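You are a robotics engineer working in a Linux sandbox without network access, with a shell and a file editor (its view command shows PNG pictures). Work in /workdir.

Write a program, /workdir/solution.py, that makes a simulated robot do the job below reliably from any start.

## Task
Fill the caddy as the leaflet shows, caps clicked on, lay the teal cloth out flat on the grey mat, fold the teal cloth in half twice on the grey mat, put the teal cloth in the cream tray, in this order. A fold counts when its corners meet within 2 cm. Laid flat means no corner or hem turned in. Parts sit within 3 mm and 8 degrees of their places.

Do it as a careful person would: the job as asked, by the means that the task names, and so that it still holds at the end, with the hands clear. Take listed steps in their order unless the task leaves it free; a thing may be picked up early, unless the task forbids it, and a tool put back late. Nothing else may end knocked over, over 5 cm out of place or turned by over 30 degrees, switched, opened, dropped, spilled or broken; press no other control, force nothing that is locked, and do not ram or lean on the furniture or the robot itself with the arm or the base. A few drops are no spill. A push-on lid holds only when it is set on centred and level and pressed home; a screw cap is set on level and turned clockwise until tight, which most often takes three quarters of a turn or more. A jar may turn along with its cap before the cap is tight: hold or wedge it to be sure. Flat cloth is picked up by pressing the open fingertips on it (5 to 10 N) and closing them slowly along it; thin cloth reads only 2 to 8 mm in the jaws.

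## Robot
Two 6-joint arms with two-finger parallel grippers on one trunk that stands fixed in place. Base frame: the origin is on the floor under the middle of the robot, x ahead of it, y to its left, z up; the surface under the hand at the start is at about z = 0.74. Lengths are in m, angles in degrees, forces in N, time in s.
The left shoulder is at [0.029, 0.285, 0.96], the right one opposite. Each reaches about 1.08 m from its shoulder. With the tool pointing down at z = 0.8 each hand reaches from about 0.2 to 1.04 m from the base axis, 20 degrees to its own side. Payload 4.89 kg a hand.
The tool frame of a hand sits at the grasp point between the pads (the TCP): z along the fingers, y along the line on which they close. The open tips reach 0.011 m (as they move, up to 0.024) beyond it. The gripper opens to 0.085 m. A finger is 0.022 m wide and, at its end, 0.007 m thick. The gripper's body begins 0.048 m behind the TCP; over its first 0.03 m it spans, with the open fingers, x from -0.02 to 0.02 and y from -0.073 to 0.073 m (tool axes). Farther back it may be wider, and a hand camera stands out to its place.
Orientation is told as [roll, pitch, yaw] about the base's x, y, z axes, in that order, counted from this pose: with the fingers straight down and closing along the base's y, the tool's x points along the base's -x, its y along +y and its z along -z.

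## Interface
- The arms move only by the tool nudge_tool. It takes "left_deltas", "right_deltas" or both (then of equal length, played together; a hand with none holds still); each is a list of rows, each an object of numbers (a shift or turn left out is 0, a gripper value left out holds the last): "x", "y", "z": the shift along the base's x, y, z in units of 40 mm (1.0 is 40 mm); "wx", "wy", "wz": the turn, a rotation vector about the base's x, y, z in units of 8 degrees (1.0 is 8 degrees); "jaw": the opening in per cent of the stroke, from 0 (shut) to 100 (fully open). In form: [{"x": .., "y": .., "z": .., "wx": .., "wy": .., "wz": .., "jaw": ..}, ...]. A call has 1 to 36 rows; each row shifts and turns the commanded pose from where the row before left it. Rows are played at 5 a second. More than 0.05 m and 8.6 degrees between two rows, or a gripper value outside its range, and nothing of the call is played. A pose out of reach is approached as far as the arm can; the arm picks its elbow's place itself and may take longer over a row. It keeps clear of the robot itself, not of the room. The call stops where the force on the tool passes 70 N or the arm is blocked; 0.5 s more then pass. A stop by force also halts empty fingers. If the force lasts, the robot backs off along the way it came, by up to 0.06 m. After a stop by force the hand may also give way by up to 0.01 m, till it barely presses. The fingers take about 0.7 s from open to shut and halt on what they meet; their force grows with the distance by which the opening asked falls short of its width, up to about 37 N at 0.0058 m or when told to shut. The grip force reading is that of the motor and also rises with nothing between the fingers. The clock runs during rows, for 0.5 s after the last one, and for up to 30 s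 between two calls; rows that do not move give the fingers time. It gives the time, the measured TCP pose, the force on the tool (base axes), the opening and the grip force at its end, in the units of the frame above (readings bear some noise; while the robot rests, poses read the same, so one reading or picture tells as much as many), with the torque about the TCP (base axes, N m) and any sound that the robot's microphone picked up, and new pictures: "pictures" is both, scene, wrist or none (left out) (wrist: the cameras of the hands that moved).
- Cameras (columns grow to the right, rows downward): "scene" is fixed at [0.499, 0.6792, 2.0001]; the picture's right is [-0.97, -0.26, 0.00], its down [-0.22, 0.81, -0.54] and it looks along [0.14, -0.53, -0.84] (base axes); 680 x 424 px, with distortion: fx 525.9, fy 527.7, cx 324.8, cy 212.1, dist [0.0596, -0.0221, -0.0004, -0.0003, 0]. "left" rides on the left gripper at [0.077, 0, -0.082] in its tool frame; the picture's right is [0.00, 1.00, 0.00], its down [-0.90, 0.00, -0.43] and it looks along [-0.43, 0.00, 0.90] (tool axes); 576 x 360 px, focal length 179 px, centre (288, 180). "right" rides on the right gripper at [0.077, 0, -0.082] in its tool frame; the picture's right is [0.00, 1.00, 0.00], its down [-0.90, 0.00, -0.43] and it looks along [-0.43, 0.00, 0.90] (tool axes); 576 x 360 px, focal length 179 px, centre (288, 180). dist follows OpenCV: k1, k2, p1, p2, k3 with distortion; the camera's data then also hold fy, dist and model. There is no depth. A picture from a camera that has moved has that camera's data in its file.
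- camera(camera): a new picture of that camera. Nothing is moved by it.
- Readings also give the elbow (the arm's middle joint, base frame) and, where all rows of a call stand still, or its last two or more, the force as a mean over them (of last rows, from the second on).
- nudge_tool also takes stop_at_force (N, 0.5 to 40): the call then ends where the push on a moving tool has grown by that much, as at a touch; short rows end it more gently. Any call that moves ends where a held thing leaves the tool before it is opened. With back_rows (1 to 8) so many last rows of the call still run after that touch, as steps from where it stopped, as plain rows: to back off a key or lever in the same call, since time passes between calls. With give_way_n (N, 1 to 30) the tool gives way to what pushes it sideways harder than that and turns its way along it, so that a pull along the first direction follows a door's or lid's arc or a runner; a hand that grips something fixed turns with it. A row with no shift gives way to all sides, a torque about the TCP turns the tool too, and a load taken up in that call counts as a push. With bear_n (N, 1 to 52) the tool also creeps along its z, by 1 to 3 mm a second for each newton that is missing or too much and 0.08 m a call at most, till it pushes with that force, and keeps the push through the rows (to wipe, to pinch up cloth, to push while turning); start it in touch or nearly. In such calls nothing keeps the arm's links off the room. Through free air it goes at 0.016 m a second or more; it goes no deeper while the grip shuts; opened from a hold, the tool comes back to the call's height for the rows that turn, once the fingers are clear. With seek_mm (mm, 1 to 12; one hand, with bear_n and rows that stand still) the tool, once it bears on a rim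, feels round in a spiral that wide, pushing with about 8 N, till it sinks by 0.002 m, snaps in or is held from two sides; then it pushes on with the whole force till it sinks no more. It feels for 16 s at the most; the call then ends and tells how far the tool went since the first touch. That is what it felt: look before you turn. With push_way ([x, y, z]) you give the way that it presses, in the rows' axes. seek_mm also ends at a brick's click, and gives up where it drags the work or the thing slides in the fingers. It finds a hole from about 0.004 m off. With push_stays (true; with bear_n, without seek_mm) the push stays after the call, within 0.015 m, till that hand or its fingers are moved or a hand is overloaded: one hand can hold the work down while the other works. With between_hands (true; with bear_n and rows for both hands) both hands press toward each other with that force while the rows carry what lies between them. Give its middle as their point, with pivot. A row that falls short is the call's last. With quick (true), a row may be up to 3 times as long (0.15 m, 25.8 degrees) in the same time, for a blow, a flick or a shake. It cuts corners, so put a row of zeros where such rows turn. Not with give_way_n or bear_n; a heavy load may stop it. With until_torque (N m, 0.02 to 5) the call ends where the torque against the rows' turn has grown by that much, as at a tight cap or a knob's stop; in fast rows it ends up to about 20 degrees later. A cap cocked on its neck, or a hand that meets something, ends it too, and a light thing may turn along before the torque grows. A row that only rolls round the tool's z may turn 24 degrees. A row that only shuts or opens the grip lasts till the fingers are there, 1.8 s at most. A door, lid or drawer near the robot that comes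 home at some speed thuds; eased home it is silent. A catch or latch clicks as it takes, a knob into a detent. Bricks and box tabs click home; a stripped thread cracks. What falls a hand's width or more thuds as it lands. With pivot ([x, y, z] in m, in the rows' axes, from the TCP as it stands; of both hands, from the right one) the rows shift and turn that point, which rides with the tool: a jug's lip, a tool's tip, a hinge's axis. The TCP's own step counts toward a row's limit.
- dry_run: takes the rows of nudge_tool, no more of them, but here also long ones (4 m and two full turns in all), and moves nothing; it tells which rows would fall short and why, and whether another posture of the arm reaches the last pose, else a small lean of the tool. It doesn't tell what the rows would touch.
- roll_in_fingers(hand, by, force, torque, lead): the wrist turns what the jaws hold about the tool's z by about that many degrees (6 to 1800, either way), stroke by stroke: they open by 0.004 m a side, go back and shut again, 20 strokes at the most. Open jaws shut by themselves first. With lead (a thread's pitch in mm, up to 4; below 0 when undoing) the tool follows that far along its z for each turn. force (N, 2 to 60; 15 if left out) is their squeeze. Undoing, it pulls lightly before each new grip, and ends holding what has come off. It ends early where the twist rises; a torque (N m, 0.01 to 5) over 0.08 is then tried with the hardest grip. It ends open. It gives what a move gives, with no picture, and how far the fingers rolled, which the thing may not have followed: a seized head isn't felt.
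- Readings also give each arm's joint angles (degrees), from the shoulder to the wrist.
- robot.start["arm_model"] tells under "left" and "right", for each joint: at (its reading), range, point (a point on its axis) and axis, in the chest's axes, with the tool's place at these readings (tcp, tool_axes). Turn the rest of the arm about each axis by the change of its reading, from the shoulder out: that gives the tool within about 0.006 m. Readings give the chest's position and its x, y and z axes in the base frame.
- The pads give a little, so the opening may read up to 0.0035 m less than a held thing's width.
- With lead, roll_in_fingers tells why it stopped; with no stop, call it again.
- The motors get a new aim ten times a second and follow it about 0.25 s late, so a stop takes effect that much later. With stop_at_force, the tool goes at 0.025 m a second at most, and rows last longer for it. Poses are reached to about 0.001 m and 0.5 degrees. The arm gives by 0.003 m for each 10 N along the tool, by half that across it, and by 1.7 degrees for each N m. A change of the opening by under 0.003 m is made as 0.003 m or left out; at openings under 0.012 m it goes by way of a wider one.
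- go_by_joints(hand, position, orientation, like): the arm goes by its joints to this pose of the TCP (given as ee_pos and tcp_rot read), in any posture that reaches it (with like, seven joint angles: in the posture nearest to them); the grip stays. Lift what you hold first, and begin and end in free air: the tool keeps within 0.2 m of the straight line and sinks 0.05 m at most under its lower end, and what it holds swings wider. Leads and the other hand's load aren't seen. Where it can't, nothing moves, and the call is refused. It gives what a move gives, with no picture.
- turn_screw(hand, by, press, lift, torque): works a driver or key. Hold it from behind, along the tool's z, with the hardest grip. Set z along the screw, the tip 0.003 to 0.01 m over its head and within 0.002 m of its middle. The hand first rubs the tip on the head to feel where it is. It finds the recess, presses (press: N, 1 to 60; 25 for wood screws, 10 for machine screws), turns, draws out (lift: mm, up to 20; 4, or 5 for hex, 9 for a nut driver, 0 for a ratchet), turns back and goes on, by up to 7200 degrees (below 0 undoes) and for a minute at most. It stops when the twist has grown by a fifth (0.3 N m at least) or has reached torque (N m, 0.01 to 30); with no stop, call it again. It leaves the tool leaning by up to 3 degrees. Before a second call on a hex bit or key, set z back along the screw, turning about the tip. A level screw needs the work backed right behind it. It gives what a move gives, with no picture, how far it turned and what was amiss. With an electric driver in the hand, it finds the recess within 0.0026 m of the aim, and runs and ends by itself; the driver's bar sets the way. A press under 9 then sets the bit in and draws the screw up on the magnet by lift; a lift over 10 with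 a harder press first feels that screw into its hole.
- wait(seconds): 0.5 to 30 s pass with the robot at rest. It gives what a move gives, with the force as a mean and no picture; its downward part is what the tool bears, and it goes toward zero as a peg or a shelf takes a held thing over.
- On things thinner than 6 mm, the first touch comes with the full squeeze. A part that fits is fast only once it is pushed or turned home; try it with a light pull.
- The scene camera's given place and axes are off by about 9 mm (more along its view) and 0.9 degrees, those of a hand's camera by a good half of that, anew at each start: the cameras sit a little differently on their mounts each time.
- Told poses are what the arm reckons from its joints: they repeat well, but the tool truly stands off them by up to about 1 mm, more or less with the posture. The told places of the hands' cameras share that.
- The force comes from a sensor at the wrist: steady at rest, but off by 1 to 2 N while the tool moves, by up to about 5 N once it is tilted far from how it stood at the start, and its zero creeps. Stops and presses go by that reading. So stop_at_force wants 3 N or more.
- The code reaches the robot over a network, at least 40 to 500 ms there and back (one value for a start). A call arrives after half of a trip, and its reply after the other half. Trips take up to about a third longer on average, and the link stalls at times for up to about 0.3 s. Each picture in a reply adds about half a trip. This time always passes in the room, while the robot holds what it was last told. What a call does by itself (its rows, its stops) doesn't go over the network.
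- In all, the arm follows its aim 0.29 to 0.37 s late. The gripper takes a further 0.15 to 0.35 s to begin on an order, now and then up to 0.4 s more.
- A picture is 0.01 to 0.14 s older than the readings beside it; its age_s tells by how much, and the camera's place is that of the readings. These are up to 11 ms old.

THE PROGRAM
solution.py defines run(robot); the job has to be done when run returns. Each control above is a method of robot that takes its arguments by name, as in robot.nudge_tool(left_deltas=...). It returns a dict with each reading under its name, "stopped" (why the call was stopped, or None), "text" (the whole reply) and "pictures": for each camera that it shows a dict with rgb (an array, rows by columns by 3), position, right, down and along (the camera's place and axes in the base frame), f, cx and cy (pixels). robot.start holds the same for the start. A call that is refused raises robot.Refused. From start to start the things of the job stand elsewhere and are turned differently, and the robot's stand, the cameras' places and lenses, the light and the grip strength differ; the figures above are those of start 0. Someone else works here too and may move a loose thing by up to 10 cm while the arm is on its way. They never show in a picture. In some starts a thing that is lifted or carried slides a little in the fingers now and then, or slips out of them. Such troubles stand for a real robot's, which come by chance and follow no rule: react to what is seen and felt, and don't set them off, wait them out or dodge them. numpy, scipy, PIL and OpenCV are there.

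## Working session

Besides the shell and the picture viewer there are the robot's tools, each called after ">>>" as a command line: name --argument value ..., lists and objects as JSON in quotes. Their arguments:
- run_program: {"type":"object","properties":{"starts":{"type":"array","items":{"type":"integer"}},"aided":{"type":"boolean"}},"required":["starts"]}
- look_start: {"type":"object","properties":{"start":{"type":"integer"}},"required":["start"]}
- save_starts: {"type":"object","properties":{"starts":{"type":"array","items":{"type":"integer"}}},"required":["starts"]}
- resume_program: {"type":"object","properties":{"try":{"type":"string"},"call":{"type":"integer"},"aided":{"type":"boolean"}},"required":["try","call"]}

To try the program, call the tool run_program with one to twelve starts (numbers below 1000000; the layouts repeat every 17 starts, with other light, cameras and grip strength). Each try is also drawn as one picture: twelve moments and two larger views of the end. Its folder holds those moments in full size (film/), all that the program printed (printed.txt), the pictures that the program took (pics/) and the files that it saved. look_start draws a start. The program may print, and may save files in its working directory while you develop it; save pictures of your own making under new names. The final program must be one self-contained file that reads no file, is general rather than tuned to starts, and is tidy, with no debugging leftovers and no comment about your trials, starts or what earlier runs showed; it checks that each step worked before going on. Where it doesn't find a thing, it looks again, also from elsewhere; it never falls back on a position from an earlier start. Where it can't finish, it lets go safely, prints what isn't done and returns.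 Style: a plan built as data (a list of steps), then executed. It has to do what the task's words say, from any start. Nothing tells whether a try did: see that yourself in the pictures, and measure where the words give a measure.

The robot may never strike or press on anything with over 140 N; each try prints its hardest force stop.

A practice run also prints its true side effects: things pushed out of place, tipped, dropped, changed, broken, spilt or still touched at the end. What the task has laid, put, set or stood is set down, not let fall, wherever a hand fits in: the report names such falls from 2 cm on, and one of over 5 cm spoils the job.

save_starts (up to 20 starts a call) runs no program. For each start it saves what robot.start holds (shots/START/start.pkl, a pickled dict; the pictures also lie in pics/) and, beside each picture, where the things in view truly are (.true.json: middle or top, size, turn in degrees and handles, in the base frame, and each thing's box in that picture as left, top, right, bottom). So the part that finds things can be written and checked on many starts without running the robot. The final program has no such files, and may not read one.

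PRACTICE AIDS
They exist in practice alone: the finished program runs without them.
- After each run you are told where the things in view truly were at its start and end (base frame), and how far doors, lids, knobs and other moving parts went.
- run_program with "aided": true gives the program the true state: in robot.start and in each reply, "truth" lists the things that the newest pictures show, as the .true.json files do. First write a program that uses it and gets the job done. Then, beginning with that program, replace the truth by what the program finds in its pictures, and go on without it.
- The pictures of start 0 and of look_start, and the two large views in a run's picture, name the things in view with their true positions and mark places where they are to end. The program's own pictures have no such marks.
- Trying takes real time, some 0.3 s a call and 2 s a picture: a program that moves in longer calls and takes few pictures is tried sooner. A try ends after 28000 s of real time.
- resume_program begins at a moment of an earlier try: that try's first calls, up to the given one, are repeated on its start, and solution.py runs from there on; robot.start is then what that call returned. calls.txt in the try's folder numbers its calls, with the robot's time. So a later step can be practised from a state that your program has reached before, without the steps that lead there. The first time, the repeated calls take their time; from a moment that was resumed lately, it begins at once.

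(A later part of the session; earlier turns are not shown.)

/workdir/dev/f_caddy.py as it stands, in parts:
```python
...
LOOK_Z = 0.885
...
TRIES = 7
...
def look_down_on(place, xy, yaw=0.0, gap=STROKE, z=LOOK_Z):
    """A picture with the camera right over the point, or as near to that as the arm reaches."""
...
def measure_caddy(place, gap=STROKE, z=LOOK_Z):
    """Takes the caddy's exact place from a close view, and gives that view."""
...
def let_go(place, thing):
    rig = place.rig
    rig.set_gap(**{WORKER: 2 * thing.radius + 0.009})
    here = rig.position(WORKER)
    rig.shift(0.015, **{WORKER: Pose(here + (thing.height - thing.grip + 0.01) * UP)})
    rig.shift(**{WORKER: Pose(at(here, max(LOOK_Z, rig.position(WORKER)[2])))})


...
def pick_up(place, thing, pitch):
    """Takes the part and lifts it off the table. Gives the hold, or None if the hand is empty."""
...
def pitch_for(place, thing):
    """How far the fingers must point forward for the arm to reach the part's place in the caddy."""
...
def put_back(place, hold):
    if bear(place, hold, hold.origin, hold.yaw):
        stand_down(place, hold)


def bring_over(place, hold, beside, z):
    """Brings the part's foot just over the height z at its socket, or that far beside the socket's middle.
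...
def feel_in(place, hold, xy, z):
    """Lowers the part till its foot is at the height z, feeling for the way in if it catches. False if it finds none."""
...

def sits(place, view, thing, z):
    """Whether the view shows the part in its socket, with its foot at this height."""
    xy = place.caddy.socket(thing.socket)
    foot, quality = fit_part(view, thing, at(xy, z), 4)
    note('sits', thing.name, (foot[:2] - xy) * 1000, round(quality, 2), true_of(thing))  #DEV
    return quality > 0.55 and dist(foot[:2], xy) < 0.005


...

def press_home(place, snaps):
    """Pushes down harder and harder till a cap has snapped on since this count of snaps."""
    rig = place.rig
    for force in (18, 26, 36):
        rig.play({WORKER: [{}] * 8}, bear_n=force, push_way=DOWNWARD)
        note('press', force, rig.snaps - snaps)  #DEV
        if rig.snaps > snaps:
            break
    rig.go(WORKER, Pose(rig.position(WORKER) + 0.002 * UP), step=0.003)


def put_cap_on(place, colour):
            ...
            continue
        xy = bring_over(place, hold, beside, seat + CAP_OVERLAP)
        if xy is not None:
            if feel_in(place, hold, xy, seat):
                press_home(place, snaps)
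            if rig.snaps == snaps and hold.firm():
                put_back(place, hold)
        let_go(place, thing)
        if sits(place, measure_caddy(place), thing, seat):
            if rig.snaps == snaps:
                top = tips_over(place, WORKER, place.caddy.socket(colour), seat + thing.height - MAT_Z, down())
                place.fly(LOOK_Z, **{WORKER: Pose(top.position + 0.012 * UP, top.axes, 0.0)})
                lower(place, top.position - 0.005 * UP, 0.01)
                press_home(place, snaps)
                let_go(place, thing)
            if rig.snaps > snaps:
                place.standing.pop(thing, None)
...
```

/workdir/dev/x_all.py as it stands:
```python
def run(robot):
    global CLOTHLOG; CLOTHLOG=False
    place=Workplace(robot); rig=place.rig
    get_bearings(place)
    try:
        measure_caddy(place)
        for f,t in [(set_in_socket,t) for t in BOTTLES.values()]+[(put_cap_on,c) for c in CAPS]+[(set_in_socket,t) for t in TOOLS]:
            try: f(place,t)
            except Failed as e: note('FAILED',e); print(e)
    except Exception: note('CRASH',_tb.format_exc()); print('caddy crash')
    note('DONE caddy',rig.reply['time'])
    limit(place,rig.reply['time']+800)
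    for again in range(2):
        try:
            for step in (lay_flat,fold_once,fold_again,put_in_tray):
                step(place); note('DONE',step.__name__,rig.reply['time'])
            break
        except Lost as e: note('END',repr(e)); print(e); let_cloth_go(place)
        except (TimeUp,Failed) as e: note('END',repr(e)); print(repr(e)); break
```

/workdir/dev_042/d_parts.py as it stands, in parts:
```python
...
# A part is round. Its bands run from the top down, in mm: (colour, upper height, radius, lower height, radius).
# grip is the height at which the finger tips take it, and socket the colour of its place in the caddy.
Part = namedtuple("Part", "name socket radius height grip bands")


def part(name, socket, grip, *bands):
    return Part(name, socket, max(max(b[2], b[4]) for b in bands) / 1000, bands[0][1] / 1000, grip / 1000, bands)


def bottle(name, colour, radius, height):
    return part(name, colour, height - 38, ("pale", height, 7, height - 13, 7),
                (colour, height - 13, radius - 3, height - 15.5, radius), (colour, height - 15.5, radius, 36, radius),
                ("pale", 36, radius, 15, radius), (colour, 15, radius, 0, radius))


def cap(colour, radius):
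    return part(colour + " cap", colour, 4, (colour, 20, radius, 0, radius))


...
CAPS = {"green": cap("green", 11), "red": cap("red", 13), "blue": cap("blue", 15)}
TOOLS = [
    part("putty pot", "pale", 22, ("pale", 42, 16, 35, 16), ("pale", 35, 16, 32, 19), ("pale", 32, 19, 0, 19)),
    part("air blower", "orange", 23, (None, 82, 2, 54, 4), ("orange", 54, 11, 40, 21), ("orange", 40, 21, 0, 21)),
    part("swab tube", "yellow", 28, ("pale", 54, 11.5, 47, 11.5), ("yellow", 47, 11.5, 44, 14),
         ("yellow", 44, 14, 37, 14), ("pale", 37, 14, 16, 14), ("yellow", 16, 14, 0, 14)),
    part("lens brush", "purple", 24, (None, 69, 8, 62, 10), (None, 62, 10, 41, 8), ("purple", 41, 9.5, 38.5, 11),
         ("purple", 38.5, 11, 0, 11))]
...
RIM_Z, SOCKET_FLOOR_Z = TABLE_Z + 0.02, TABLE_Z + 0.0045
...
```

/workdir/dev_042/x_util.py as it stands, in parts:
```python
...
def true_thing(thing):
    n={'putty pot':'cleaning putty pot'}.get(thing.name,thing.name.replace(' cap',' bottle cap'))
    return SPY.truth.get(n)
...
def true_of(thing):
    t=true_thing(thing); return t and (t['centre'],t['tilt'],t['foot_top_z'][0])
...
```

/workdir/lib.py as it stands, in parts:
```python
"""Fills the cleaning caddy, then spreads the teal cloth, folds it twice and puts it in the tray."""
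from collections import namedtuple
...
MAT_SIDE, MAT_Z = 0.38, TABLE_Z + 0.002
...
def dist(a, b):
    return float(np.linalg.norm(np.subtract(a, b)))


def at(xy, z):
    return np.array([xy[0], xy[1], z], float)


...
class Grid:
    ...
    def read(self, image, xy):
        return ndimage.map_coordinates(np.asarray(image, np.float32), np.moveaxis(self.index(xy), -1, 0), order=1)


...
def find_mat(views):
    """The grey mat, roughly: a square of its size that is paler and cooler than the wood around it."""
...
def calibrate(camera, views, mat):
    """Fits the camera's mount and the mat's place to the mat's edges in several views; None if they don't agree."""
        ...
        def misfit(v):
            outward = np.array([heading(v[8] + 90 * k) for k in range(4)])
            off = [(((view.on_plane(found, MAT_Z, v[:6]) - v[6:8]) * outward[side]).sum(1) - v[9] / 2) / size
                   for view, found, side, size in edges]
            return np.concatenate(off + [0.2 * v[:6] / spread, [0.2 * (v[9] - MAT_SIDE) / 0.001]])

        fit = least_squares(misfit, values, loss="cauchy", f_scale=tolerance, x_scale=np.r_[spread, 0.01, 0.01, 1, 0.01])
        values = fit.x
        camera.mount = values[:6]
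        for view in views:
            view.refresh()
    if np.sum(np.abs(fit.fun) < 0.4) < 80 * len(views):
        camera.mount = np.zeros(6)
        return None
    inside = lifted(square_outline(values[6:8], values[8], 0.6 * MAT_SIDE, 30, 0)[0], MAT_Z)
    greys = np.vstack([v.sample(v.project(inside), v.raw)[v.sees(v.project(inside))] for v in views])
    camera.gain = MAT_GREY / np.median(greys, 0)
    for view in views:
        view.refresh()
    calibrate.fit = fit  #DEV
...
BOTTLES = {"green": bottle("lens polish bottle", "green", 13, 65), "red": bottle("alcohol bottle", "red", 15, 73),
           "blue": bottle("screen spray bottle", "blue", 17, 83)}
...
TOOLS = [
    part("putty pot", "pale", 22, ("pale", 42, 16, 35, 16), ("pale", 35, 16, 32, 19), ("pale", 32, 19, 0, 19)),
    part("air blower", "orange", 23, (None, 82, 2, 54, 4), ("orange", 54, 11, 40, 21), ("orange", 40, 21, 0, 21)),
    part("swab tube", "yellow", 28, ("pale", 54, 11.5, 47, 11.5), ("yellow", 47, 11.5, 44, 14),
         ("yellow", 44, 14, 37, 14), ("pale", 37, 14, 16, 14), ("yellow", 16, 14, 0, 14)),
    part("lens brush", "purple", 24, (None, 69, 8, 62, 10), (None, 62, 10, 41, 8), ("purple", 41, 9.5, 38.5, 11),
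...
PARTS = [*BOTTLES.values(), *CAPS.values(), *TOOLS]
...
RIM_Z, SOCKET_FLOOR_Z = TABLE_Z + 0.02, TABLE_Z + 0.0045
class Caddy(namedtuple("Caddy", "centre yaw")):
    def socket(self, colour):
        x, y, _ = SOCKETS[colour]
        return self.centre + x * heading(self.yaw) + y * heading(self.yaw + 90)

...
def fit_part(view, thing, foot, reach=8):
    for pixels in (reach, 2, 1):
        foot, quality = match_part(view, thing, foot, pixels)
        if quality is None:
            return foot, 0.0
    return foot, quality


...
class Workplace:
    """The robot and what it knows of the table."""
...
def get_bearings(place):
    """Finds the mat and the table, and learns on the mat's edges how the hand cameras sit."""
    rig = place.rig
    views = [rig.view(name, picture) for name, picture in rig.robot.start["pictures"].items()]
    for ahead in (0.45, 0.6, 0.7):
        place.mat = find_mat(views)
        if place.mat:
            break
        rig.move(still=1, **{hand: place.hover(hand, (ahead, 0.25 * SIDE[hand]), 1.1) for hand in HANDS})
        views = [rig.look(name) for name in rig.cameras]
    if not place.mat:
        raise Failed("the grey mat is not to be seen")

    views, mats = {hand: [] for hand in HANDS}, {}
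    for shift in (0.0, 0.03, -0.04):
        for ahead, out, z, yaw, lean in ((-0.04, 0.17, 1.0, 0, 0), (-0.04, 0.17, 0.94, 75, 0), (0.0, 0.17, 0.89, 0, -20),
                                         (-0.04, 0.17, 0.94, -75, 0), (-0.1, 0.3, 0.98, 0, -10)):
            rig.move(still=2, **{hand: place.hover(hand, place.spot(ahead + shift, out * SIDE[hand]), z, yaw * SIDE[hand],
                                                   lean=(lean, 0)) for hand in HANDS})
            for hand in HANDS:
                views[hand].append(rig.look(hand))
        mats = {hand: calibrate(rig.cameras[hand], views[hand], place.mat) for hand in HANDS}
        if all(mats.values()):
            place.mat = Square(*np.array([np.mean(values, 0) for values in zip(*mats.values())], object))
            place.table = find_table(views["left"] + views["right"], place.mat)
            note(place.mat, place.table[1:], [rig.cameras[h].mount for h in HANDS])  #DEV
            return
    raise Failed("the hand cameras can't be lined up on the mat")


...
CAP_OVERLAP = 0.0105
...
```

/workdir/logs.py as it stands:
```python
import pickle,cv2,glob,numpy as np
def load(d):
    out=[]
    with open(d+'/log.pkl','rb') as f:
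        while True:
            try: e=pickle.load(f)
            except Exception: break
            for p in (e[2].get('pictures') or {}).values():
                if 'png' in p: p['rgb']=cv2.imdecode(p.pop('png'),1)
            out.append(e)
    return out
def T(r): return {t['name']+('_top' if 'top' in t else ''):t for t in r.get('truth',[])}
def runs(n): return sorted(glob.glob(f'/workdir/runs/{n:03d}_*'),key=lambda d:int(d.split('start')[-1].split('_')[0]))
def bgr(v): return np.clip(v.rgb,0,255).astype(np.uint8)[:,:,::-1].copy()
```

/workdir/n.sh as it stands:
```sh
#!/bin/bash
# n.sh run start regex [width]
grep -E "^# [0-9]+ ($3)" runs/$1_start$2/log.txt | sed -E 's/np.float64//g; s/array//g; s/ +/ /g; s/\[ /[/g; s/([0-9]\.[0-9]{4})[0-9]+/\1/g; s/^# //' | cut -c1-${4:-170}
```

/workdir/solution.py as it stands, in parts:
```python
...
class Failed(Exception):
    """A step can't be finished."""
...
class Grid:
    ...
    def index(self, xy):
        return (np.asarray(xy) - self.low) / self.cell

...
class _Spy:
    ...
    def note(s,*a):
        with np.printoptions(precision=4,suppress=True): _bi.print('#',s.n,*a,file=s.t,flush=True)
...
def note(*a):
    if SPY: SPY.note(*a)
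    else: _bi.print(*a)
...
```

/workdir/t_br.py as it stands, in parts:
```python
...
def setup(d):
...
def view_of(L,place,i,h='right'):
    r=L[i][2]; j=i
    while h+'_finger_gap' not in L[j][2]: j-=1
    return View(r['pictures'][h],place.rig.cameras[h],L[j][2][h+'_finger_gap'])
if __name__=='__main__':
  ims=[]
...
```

```bash
cd /workdir && cat > t_c37.py <<'EOF'
import logs,cv2,numpy as np,lib,sys
from lib import *
np.set_printoptions(precision=4,suppress=True,linewidth=150)
d=sys.argv[1]
L=logs.load(d)
class Fake:
    start=L[0][2]; n=0
    def __getattr__(s,name):
        def call(**k):
            s.n+=1; return L[s.n][2]
        return call
orig=lib.least_squares
def ls(f,x,**k):
    r=orig(f,x,**k); print('  ',len(r.fun),np.sum(np.abs(r.fun)<.4),np.median(np.abs(r.fun)).round(2),r.x); return r
lib.least_squares=ls
place=Workplace(Fake())
try: get_bearings(place)
except Exception as e: print(e)
print(place.mat)
ims=[L[i][2]['pictures'][h]['rgb'][...,::-1] for i,h in ((2,'left'),(3,'right'))]
cv2.imwrite('v/a.png',np.hstack(ims))
EOF
python3 t_c37.py runs/043_start37
```

```text
   271 268 0.09 [ 0.0021  0.0031  0.0004  0.0683  0.0594 -0.1197  0.8327 -0.0099  0.3415  0.3793]
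   347 336 0.08 [ 0.0018  0.0036  0.0004  0.1377  0.1009 -0.0569  0.8351 -0.4103  0.3288  0.3793]
   7 7 0.0 [-0.     -0.     -0.     -0.     -0.      0.      0.8351 -0.4103  0.3288  0.38  ]
   7 7 0.0 [ 0.      0.      0.      0.      0.     -0.      0.8351 -0.4103  0.3288  0.38  ]
   295 266 0.11 [ 0.0019  0.002  -0.0024  0.775  -0.1704  0.1956  0.8325 -0.0872 -0.0883  0.3802]
   314 300 0.06 [ 0.0022  0.0024 -0.0018  0.8309 -0.22    0.2248  0.8328 -0.0881 -0.1336  0.3796]
   305 300 0.06 [ 0.0021  0.0025 -0.0018  0.8427 -0.2001  0.2187  0.8328 -0.088  -0.1103  0.3797]
   305 300 0.06 [ 0.0021  0.0026 -0.0019  0.8434 -0.2024  0.2155  0.8328 -0.0881 -0.1065  0.3797]
   593 584 0.11 [ 0.003   0.0035 -0.0006  0.0747 -0.1304  0.0994  0.8324  0.0043  0.0856  0.3807]
   699 670 0.09 [ 0.002   0.0035 -0.0004  0.0773  0.018   0.1123  0.8335 -0.4318  0.1384  0.3802]
   7 7 0.0 [-0.     -0.      0.     -0.     -0.     -0.      0.8335 -0.4318  0.1384  0.38  ]
   7 7 0.0 [-0.     -0.      0.     -0.     -0.     -0.      0.8335 -0.4318  0.1384  0.38  ]
   546 509 0.12 [ 0.0022  0.0019 -0.0025  0.7612 -0.2439  0.2214  0.8326 -0.0878 -0.1213  0.3799]
   625 593 0.07 [ 0.0013  0.0024 -0.003   0.8029 -0.0669  0.0862  0.8323 -0.0867  0.0701  0.3811]
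   595 580 0.07 [ 0.0015  0.0025 -0.0028  0.8146 -0.0834  0.0946  0.8324 -0.0871  0.058   0.3808]
   593 579 0.07 [ 0.0015  0.0026 -0.0028  0.8173 -0.0843  0.0932  0.8324 -0.0872  0.0573  0.3809]
   959 944 0.11 [ 0.0027  0.0032 -0.0002  0.0545 -0.0582  0.037   0.8326 -0.0387  0.1531  0.38  ]
   2451 2441 0.1 [ 0.0024  0.0036 -0.0006  0.0698 -0.0355  0.1595  0.8325 -0.0358  0.0732  0.3806]
   2448 2440 0.1 [ 0.0024  0.0036 -0.0006  0.0736 -0.0352  0.1634  0.8325 -0.0358  0.0703  0.3806]
   2448 2438 0.1 [ 0.0024  0.0036 -0.0006  0.0751 -0.0348  0.164   0.8325 -0.0358  0.0713  0.3806]
   887 814 0.13 [ 0.0015  0.002  -0.0027  0.7584 -0.1188  0.1852  0.8325 -0.0864 -0.0451  0.3805]
   908 858 0.07 [ 0.0013  0.0024 -0.0028  0.794  -0.0757  0.1193  0.8325 -0.0867  0.0468  0.3808]
   876 855 0.07 [ 0.0013  0.0026 -0.0027  0.811  -0.0664  0.1091  0.8325 -0.0872  0.0587  0.3808]
   874 855 0.07 [ 0.0013  0.0026 -0.0027  0.8144 -0.0616  0.1058  0.8325 -0.0873  0.0624  0.3808]
the hand cameras can't be lined up on the mat
Square(centre=array([ 0.845, -0.075]), yaw=np.float64(0.0))
```

View /workdir/v/a.png

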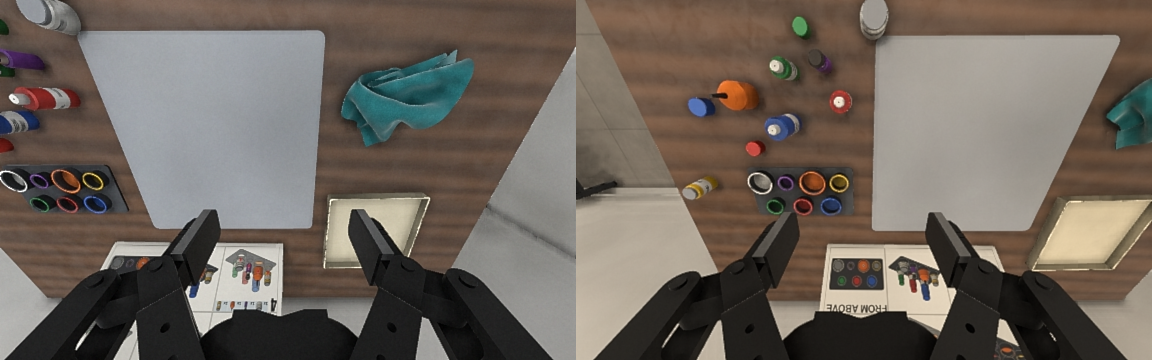

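```bash
cd /workdir && python3 - <<'EOF'
p='dev/e_room.py'; s=open(p).read()
s=s.replace("        mats = {hand: calibrate(","        place.mat = find_mat(views[\"left\"] + views[\"right\"]) or place.mat\n        mats = {hand: calibrate(")
open(p,'w').write(s)
p='dev/b_view.py'; s=open(p).read()
s=s.replace("return np.concatenate(off + [0.2 * v[:6] / spread, [0.2 * (v[9] - MAT_SIDE) / 0.001]])","return np.concatenate(off + [0.2 * v[:6] / spread, 0.2 * (v[6:8] - mat.centre) / 0.03,\n                                         [0.2 * (v[9] - MAT_SIDE) / 0.001]])")
s=s.replace("    if np.sum(np.abs(fit.fun) < 0.4) < 80 * len(views):","    seen = np.bincount(np.concatenate([side for _, _, side, _ in edges]), minlength=4)\n    if np.sum(np.abs(fit.fun) < 0.4) < 80 * len(views) or seen.min() < 20:")
open(p,'w').write(s)
EOF
./mk.sh dev/x_util.py dev/x_all.py; python3 t_c37.py runs/043_start37 | tail -3
cat > t_sit.py <<'EOF'
import logs,cv2,numpy as np,lib,sys,re,collections
from lib import *
from t_br import setup,view_of
from multiprocessing import Pool
def job(s):
    d=f'runs/043_start{s}'; L,place=setup(d); out=[]
    txt=open(d+'/log.txt').read()
    idx=[int(m) for m in re.findall(r'^# (\d+) sits',txt,re.M)]
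    T={}
    for i,e in enumerate(L):
        T.update(logs.T(e[2]))
        if i not in idx: continue
        v=view_of(L,place,i); c=T['cleaning caddy']; caddy=Caddy(np.array(c['centre'][:2]),c['yaw']+90)
        for thing in PARTS:
            n={'putty pot':'cleaning putty pot'}.get(thing.name,thing.name.replace(' cap',' bottle cap'))
            xy=caddy.socket(thing.socket); isin=dist(T[n]['centre'][:2],xy)<.004
            z=SOCKET_FLOOR_Z+(BOTTLES[thing.socket].height-CAP_OVERLAP if 'cap' in thing.name else 0)
            if 'bottle' in thing.name and dist(T[thing.socket+' bottle cap']['centre'][:2],xy)<.004: continue
            foot,q=fit_part(v,thing,at(xy,z),4); out.append((thing.name,isin,q,dist(foot[:2],xy)*1000))
    return out
if __name__=='__main__':
    R=sum(Pool(6).map(job,[34,35,36,38,39,41,42,43,44,45,46]),[])
    for thing in PARTS:
        for isin in (True,False):
            a=np.array([r[2:] for r in R if r[0]==thing.name and r[1]==isin])
            if len(a): print(thing.name[:14],isin,len(a),np.percentile(a[:,0],[0,10,50,90,100]).round(2),np.percentile(a[:,1],[0,10,50,90,100]).round(1))
EOF
nproc; python3 t_sit.py
```

```text
   747 744 0.09 [ 0.0009  0.0025 -0.0026  0.7901  0.0033  0.1261  0.8325 -0.035   0.0475  0.3809]
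Square(centre=array([ 0.8326, -0.0355]), yaw=np.float64(0.07375124993428761)) (array([-0.2308, -0.6103]), array([0.4557, 0.5801])) [array([ 0.0025,  0.0037, -0.0008,  0.0833, -0.0418,  0.1266]), array([ 0.0009,  0.0025, -0.0026,  0.7901,  0.0033,  0.1261])]
Square(centre=array([ 0.8326, -0.0355]), yaw=np.float64(0.07375124993428761))
2
lens polish bo True 33 [0.82 0.83 0.85 0.87 0.88] [0.2 0.6 1.2 1.8 2.5]
alcohol bottle True 33 [0.83 0.85 0.86 0.88 0.89] [0.5 0.6 1.1 1.6 2.3]
alcohol bottle False 11 [0.28 0.33 0.38 0.4  0.41] [4.1 5.2 6.5 9.5 9.8]
screen spray b True 33 [0.88 0.88 0.89 0.9  0.93] [0.4 0.8 1.7 2.5 2.8]
screen spray b False 22 [0.33 0.41 0.47 0.49 0.5 ] [ 4.   5.7  9.4 11.3 12.5]
green cap True 77 [0.87 0.87 0.88 0.89 0.9 ] [0.5 1.1 1.8 2.8 5. ]
green cap False 33 [0.56 0.57 0.63 0.65 0.65] [ 7.1  7.6  8.8  9.9 10.6]
red cap True 66 [0.87 0.88 0.88 0.89 0.9 ] [0.4 0.9 1.3 2.3 2.8]
red cap False 44 [0.05 0.45 0.69 0.74 0.76] [ 5.2  5.6  6.6  8.  10.1]
blue cap True 55 [0.   0.9  0.91 0.91 0.91] [0.8 0.9 1.7 2.4 2.9]
blue cap False 55 [0.06 0.29 0.65 0.76 0.78] [ 7.9  8.1  8.8 10.3 11.4]
putty pot True 44 [0.83 0.85 0.88 0.9  0.91] [0.5 0.8 1.6 2.8 3.3]
putty pot False 66 [0.51 0.56 0.63 0.66 0.69] [2.1 3.1 4.4 6.1 8.1]
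air blower True 33 [0.9  0.9  0.92 0.93 0.94] [0.1 0.5 1.3 2.3 3.2]
air blower False 77 [0.59 0.63 0.68 0.75 0.79] [3.  4.3 6.1 7.9 9.4]
swab tube True 22 [0.77 0.78 0.79 0.81 0.83] [0.4 0.6 1.8 2.3 3. ]
swab tube False 88 [0.22 0.23 0.24 0.26 0.27] [1.1 3.5 5.  6.7 8.6]
lens brush True 11 [0.59 0.6  0.65 0.75 0.8 ] [1.3 2.  3.2 4.3 5.2]
lens brush False 99 [0.31 0.37 0.45 0.53 0.66] [4.8 5.5 6.3 8.3 9.1]
```

```bash
cd /workdir && cat > t_sit2.py <<'EOF'
import logs,cv2,numpy as np,lib,sys,re
from lib import *
from t_br import setup,view_of
L,place=setup('runs/043_start41'); T={}; thing=TOOLS[3]; ims=[]
for i,e in enumerate(L[:255]):
    T.update(logs.T(e[2]))
    if i<17 or 'right' not in (e[2].get('pictures') or {}) or (40<i<228 and i%4): continue
    v=view_of(L,place,i); c=T['cleaning caddy']; caddy=Caddy(np.array(c['centre'][:2]),c['yaw']+90); xy=caddy.socket('purple')
    if dist(v.origin[:2],xy)>.22: continue
    foot,q=fit_part(v,thing,at(xy,SOCKET_FLOOR_Z),4)
    print(i,i>225,(v.origin-at(xy,.74)).round(2),round(q,2),round(1000*dist(foot[:2],xy),1))
EOF
python3 t_sit2.py;  ./n.sh 043 39 'pick|SNAG|seat|sits|over' 110 | grep -B3 -A6 SNAG;  grep -E '^22[0-6] ' runs/043_start39/log.txt | cut -c1-330
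```

```text
23 False [-0.09 -0.05  0.31] 0.66 6.4
25 False [0.01 0.03 0.23] 0.41 4.7
27 False [-0.16  0.06  0.23] 0.0 0.0
36 False [-0.02 -0.03  0.17] 0.58 5.1
56 False [-0.02  0.03  0.18] 0.48 5.7
64 False [0.01 0.03 0.23] 0.43 7.0
76 False [-0.02  0.09  0.19] 0.64 4.3
84 False [0.01 0.03 0.23] 0.42 7.2
88 False [-0.08 -0.06  0.23] 0.63 4.6
144 False [-0.02  0.09  0.21] 0.62 4.0
184 False [-0.08  0.05  0.17] 0.63 4.6
192 False [0.01 0.03 0.23] 0.45 7.2
220 False [-0.19 -0.11  0.15] 0.0 0.0
230 True [0.01 0.03 0.23] 0.59 5.2
234 True [-0.22 -0.    0.3 ] 0.8 2.0
238 True [-0.09 -0.05  0.31] 0.79 1.5
240 True [-0.11  0.17  0.29] 0.82 3.7
248 True [-0.1  -0.19  0.29] 0.86 2.0
250 True [-0.13  0.04  0.26] 0.82 2.0
207 sits air blower [-0.997 0.4258] 0.9 ([0.887, -0.347, 0.786], 0, 0.745)
209 pick swab tube 22.5 [0.8657 -0.5201 0.74 ] 0.7 [-1.3 -0.1]
218 over [0.6157 -0.8373] 142
222 SNAG [-0.2174 -0.3356 12.6001]
223 seat [1.5826 -2.6356 0.6001]
228 sits swab tube [0.1071 0.1388] 0.77 ([0.89, -0.295, 0.772], 0, 0.745)
230 pick lens brush 0.0 [0.7549 -0.3893 0.74 ] 0.93 [-0.1 -0.3]
239 over [0.1836 0.2119] 108
242 seat [0.1487 -0.0714 0.6021]
247 sits lens brush [-2.6321 0.0652] 0.65 ([0.888, -0.402, 0.779], 0, 0.745)
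220 381.1 nudge bring_over<set_in_socket  R [0.8863, -0.2937, 0.817] [0.4, 0.0, 0.2] F[-0.3, 0.1, 0.1] g0.0271 45.2 
221 382.8 nudge lower<feel_in  R [0.887, -0.2935, 0.809] [0.3, 0.1, 0.2] F[-1.0, -0.6, 1.6] g0.0271 44.8 stopped in row 4 (right hand): TOUCH
222 384.2 nudge lower<feel_in  R [0.8865, -0.2936, 0.8085] [0.3, 0.1, 0.2] F[-1.2, -1.2, 1.6] g0.0271 43.9 stopped in row 3 (right hand): TOUCH
223 403.0 nudge feel_in<set_in_socket  R [0.8883, -0.2959, 0.7965] [1.0, -0.1, 1.8] F[-1.18, -0.16, 7.67] g0.0271 45.2 the right tool went since the first touch: [0.0019, -0.0024, 0.0001]
224 405.1 nudge set_gap<let_go  R [0.8882, -0.2957, 0.7966] [0.9, -0.1, 1.8] F[-0.28, 0.6, 0.19] g0.0367 0.1 
225 406.7 nudge shift<let_go  R [0.8878, -0.3005, 0.8281] [0.2, 0.1, 1.8] F[0.2, -0.2, 0.0] g0.0367 0.1 
226 408.1 nudge shift<let_go  R [0.8888, -0.2957, 0.8848] [0.2, 0.1, 1.8] F[-0.4, 0.1, -0.2] g0.0367 0.0 
```

```bash
cd /workdir && python3 - <<'EOF'
p='dev/d_parts.py'; s=open(p).read()
s=s.replace('''# grip is the height at which the finger tips take it, and socket the colour of its place in the caddy.
Part = namedtuple("Part", "name socket radius height grip bands")


def part(name, socket, grip, *bands):
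    return Part(name, socket, max(max(b[2], b[4]) for b in bands) / 1000, bands[0][1] / 1000, grip / 1000, bands)
''','''# grip is the height at which the finger tips take it, socket the colour of its place in the caddy,
# and match how well its drawing must fit there to tell it from the empty place.
Part = namedtuple("Part", "name socket match radius height grip bands")


def part(name, socket, match, grip, *bands):
    return Part(name, socket, match, max(max(b[2], b[4]) for b in bands) / 1000, bands[0][1] / 1000, grip / 1000, bands)
''')
s=s.replace("part(name, colour, height - 38,","part(name, colour, 0.68, height - 38,").replace('" cap", colour, 4,','" cap", colour, 0.82, 4,')
s=s.replace('"pale", 22,','"pale", 0.77, 22,').replace('"orange", 23,','"orange", 0.85, 23,').replace('"yellow", 28,','"yellow", 0.55, 28,').replace('"purple", 24,','"purple", 0.72, 24,')
open(p,'w').write(s)
p='dev/f_caddy.py'; s=open(p).read()
i=s.index("def sits("); j=s.index("def press_home")
s=s[:i]+'''def shows(place, view, thing, z):
    """Whether the view shows the part in its socket, with its foot at this height."""
    xy = place.caddy.socket(thing.socket)
    foot, quality = fit_part(view, thing, at(xy, z), 4)
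    note('sits', thing.name, (foot[:2] - xy) * 1000, round(quality, 2), true_of(thing))  #DEV
    return quality > thing.match and dist(foot[:2], xy) < 0.006


def sits(place, thing, z):
    """Looks at the part's socket from above, and if that leaves a doubt, from two sides."""
    return shows(place, measure_caddy(place), thing, z) or any(
        shows(place, look_down_on(place, place.caddy.socket(thing.socket) + beside, z=LOOK_Z + 0.02), thing, z)
        for beside in ([-0.12, 0.0], [-0.07, 0.1]))


def set_in_socket(place, thing):
    for _ in range(TRIES):
        hold = pick_up(place, thing, pitch_for(place, thing))
        if hold is None:
            continue
        xy = bring_over(place, hold, 0.0, RIM_Z)
        if xy is not None and not feel_in(place, hold, xy, SOCKET_FLOOR_Z):
            put_back(place, hold)
        let_go(place, thing)
        if sits(place, thing, SOCKET_FLOOR_Z):
            place.standing.pop(thing, None)
            place.placed[thing] = SOCKET_FLOOR_Z
            return
    raise Failed(f"the {thing.name} can't be put in")


'''+s[j:]
s=s.replace("if sits(place, measure_caddy(place), thing, seat):","if sits(place, thing, seat):")
s=s.rstrip('\n')+'''


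def check_caddy(place):
    """Looks the filled caddy over, and puts back what has come out of it meanwhile."""
    views = [measure_caddy(place), look_down_on(place, place.caddy.centre - [0.14, 0.03], z=LOOK_Z + 0.02)]
    for thing in [*CAPS.values(), *TOOLS]:
        z = place.placed[thing]
        if not (any(shows(place, view, thing, z) for view in views) or sits(place, thing, z)):
            del place.placed[thing]
            if thing in TOOLS:
                set_in_socket(place, thing)
            else:
                put_cap_on(place, thing.socket)


'''
open(p,'w').write(s)
p='dev/x_all.py'; s=open(p).read()
s=s.replace("    except Exception: note('CRASH'","        check_caddy(place)\n    except Exception: note('CRASH'")
open(p,'w').write(s)
EOF
cat > undef.py <<'EOF'
import ast,builtins,sys
t=ast.parse(open('solution.py').read())
names={n.id for n in ast.walk(t) if isinstance(n,ast.Name) and isinstance(n.ctx,ast.Load)}
defs={n.id for n in ast.walk(t) if isinstance(n,ast.Name) and not isinstance(n.ctx,ast.Load)}|{n.name for n in ast.walk(t) if isinstance(n,(ast.FunctionDef,ast.ClassDef,ast.ExceptHandler))}|{a.arg for n in ast.walk(t) if isinstance(n,ast.arguments) for a in n.args+n.kwonlyargs+[x for x in (n.vararg,n.kwarg) if x]}|{(a.asname or a.name) for n in ast.walk(t) if isinstance(n,(ast.Import,ast.ImportFrom)) for a in n.names}
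print('undefined',names-defs-set(dir(builtins)))
if len(sys.argv)>1: print('unused',defs-names-{n.attr for n in ast.walk(t) if isinstance(n,ast.Attribute)})
EOF
./mk.sh dev/x_util.py dev/x_all.py; python3 undef.py
python3 - <<'EOF'
import re,glob
for f in sorted(glob.glob('/workdir/runs/043_*/log.txt')):
    t=open(f).read(); S=re.findall(r'^# (\d+) sag .*?array\(\[(.*?)\]\), (\d+)\)',t,re.M|re.S)
    z=[float(s[1].split(',')[2]) for s in S]
    print(f[-20:-8],' '.join(f'{v:.0f}' for v in z), max(int(s[2]) for s in S) if S else '')
EOF
```

```text
undefined set()
/043_start34 18 18 22 22 26 26 18 18 17 18 18 17 23 24 4 5 24 24 13 14 1
/043_start35 20 20 24 24 28 28 19 19 19 18 19 19 24 23 5 5 24 24 14 13 1
/043_start36 19 18 21 21 27 28 18 17 18 18 17 17 23 23 4 6 25 25 12 13 1
/043_start37  
/043_start38 18 18 21 20 26 26 18 18 17 17 17 17 23 23 5 4 25 24 13 13 1
/043_start39 18 18 21 21 26 27 24 17 18 17 17 17 17 23 24 5 5 24 24 14 13 1
/043_start41 18 18 22 22 27 27 18 17 18 17 17 16 23 24 5 5 24 24 13 13 1
/043_start42 18 18 21 22 27 28 18 18 16 16 18 18 23 23 4 5 24 24 13 13 1
/043_start43 18 18 22 21 26 26 18 19 18 18 16 17 23 23 4 4 24 24 13 14 1
/043_start44 18 18 22 22 26 26 18 18 18 18 16 17 23 23 4 4 25 24 13 13 1
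/043_start45 17 18 21 22 26 26 18 18 18 17 17 17 24 24 4 5 24 24 14 14 1
/043_start46 19 19 22 22 25 26 18 18 17 17 18 18 24 24 5 5 25 25 14 14 1
```

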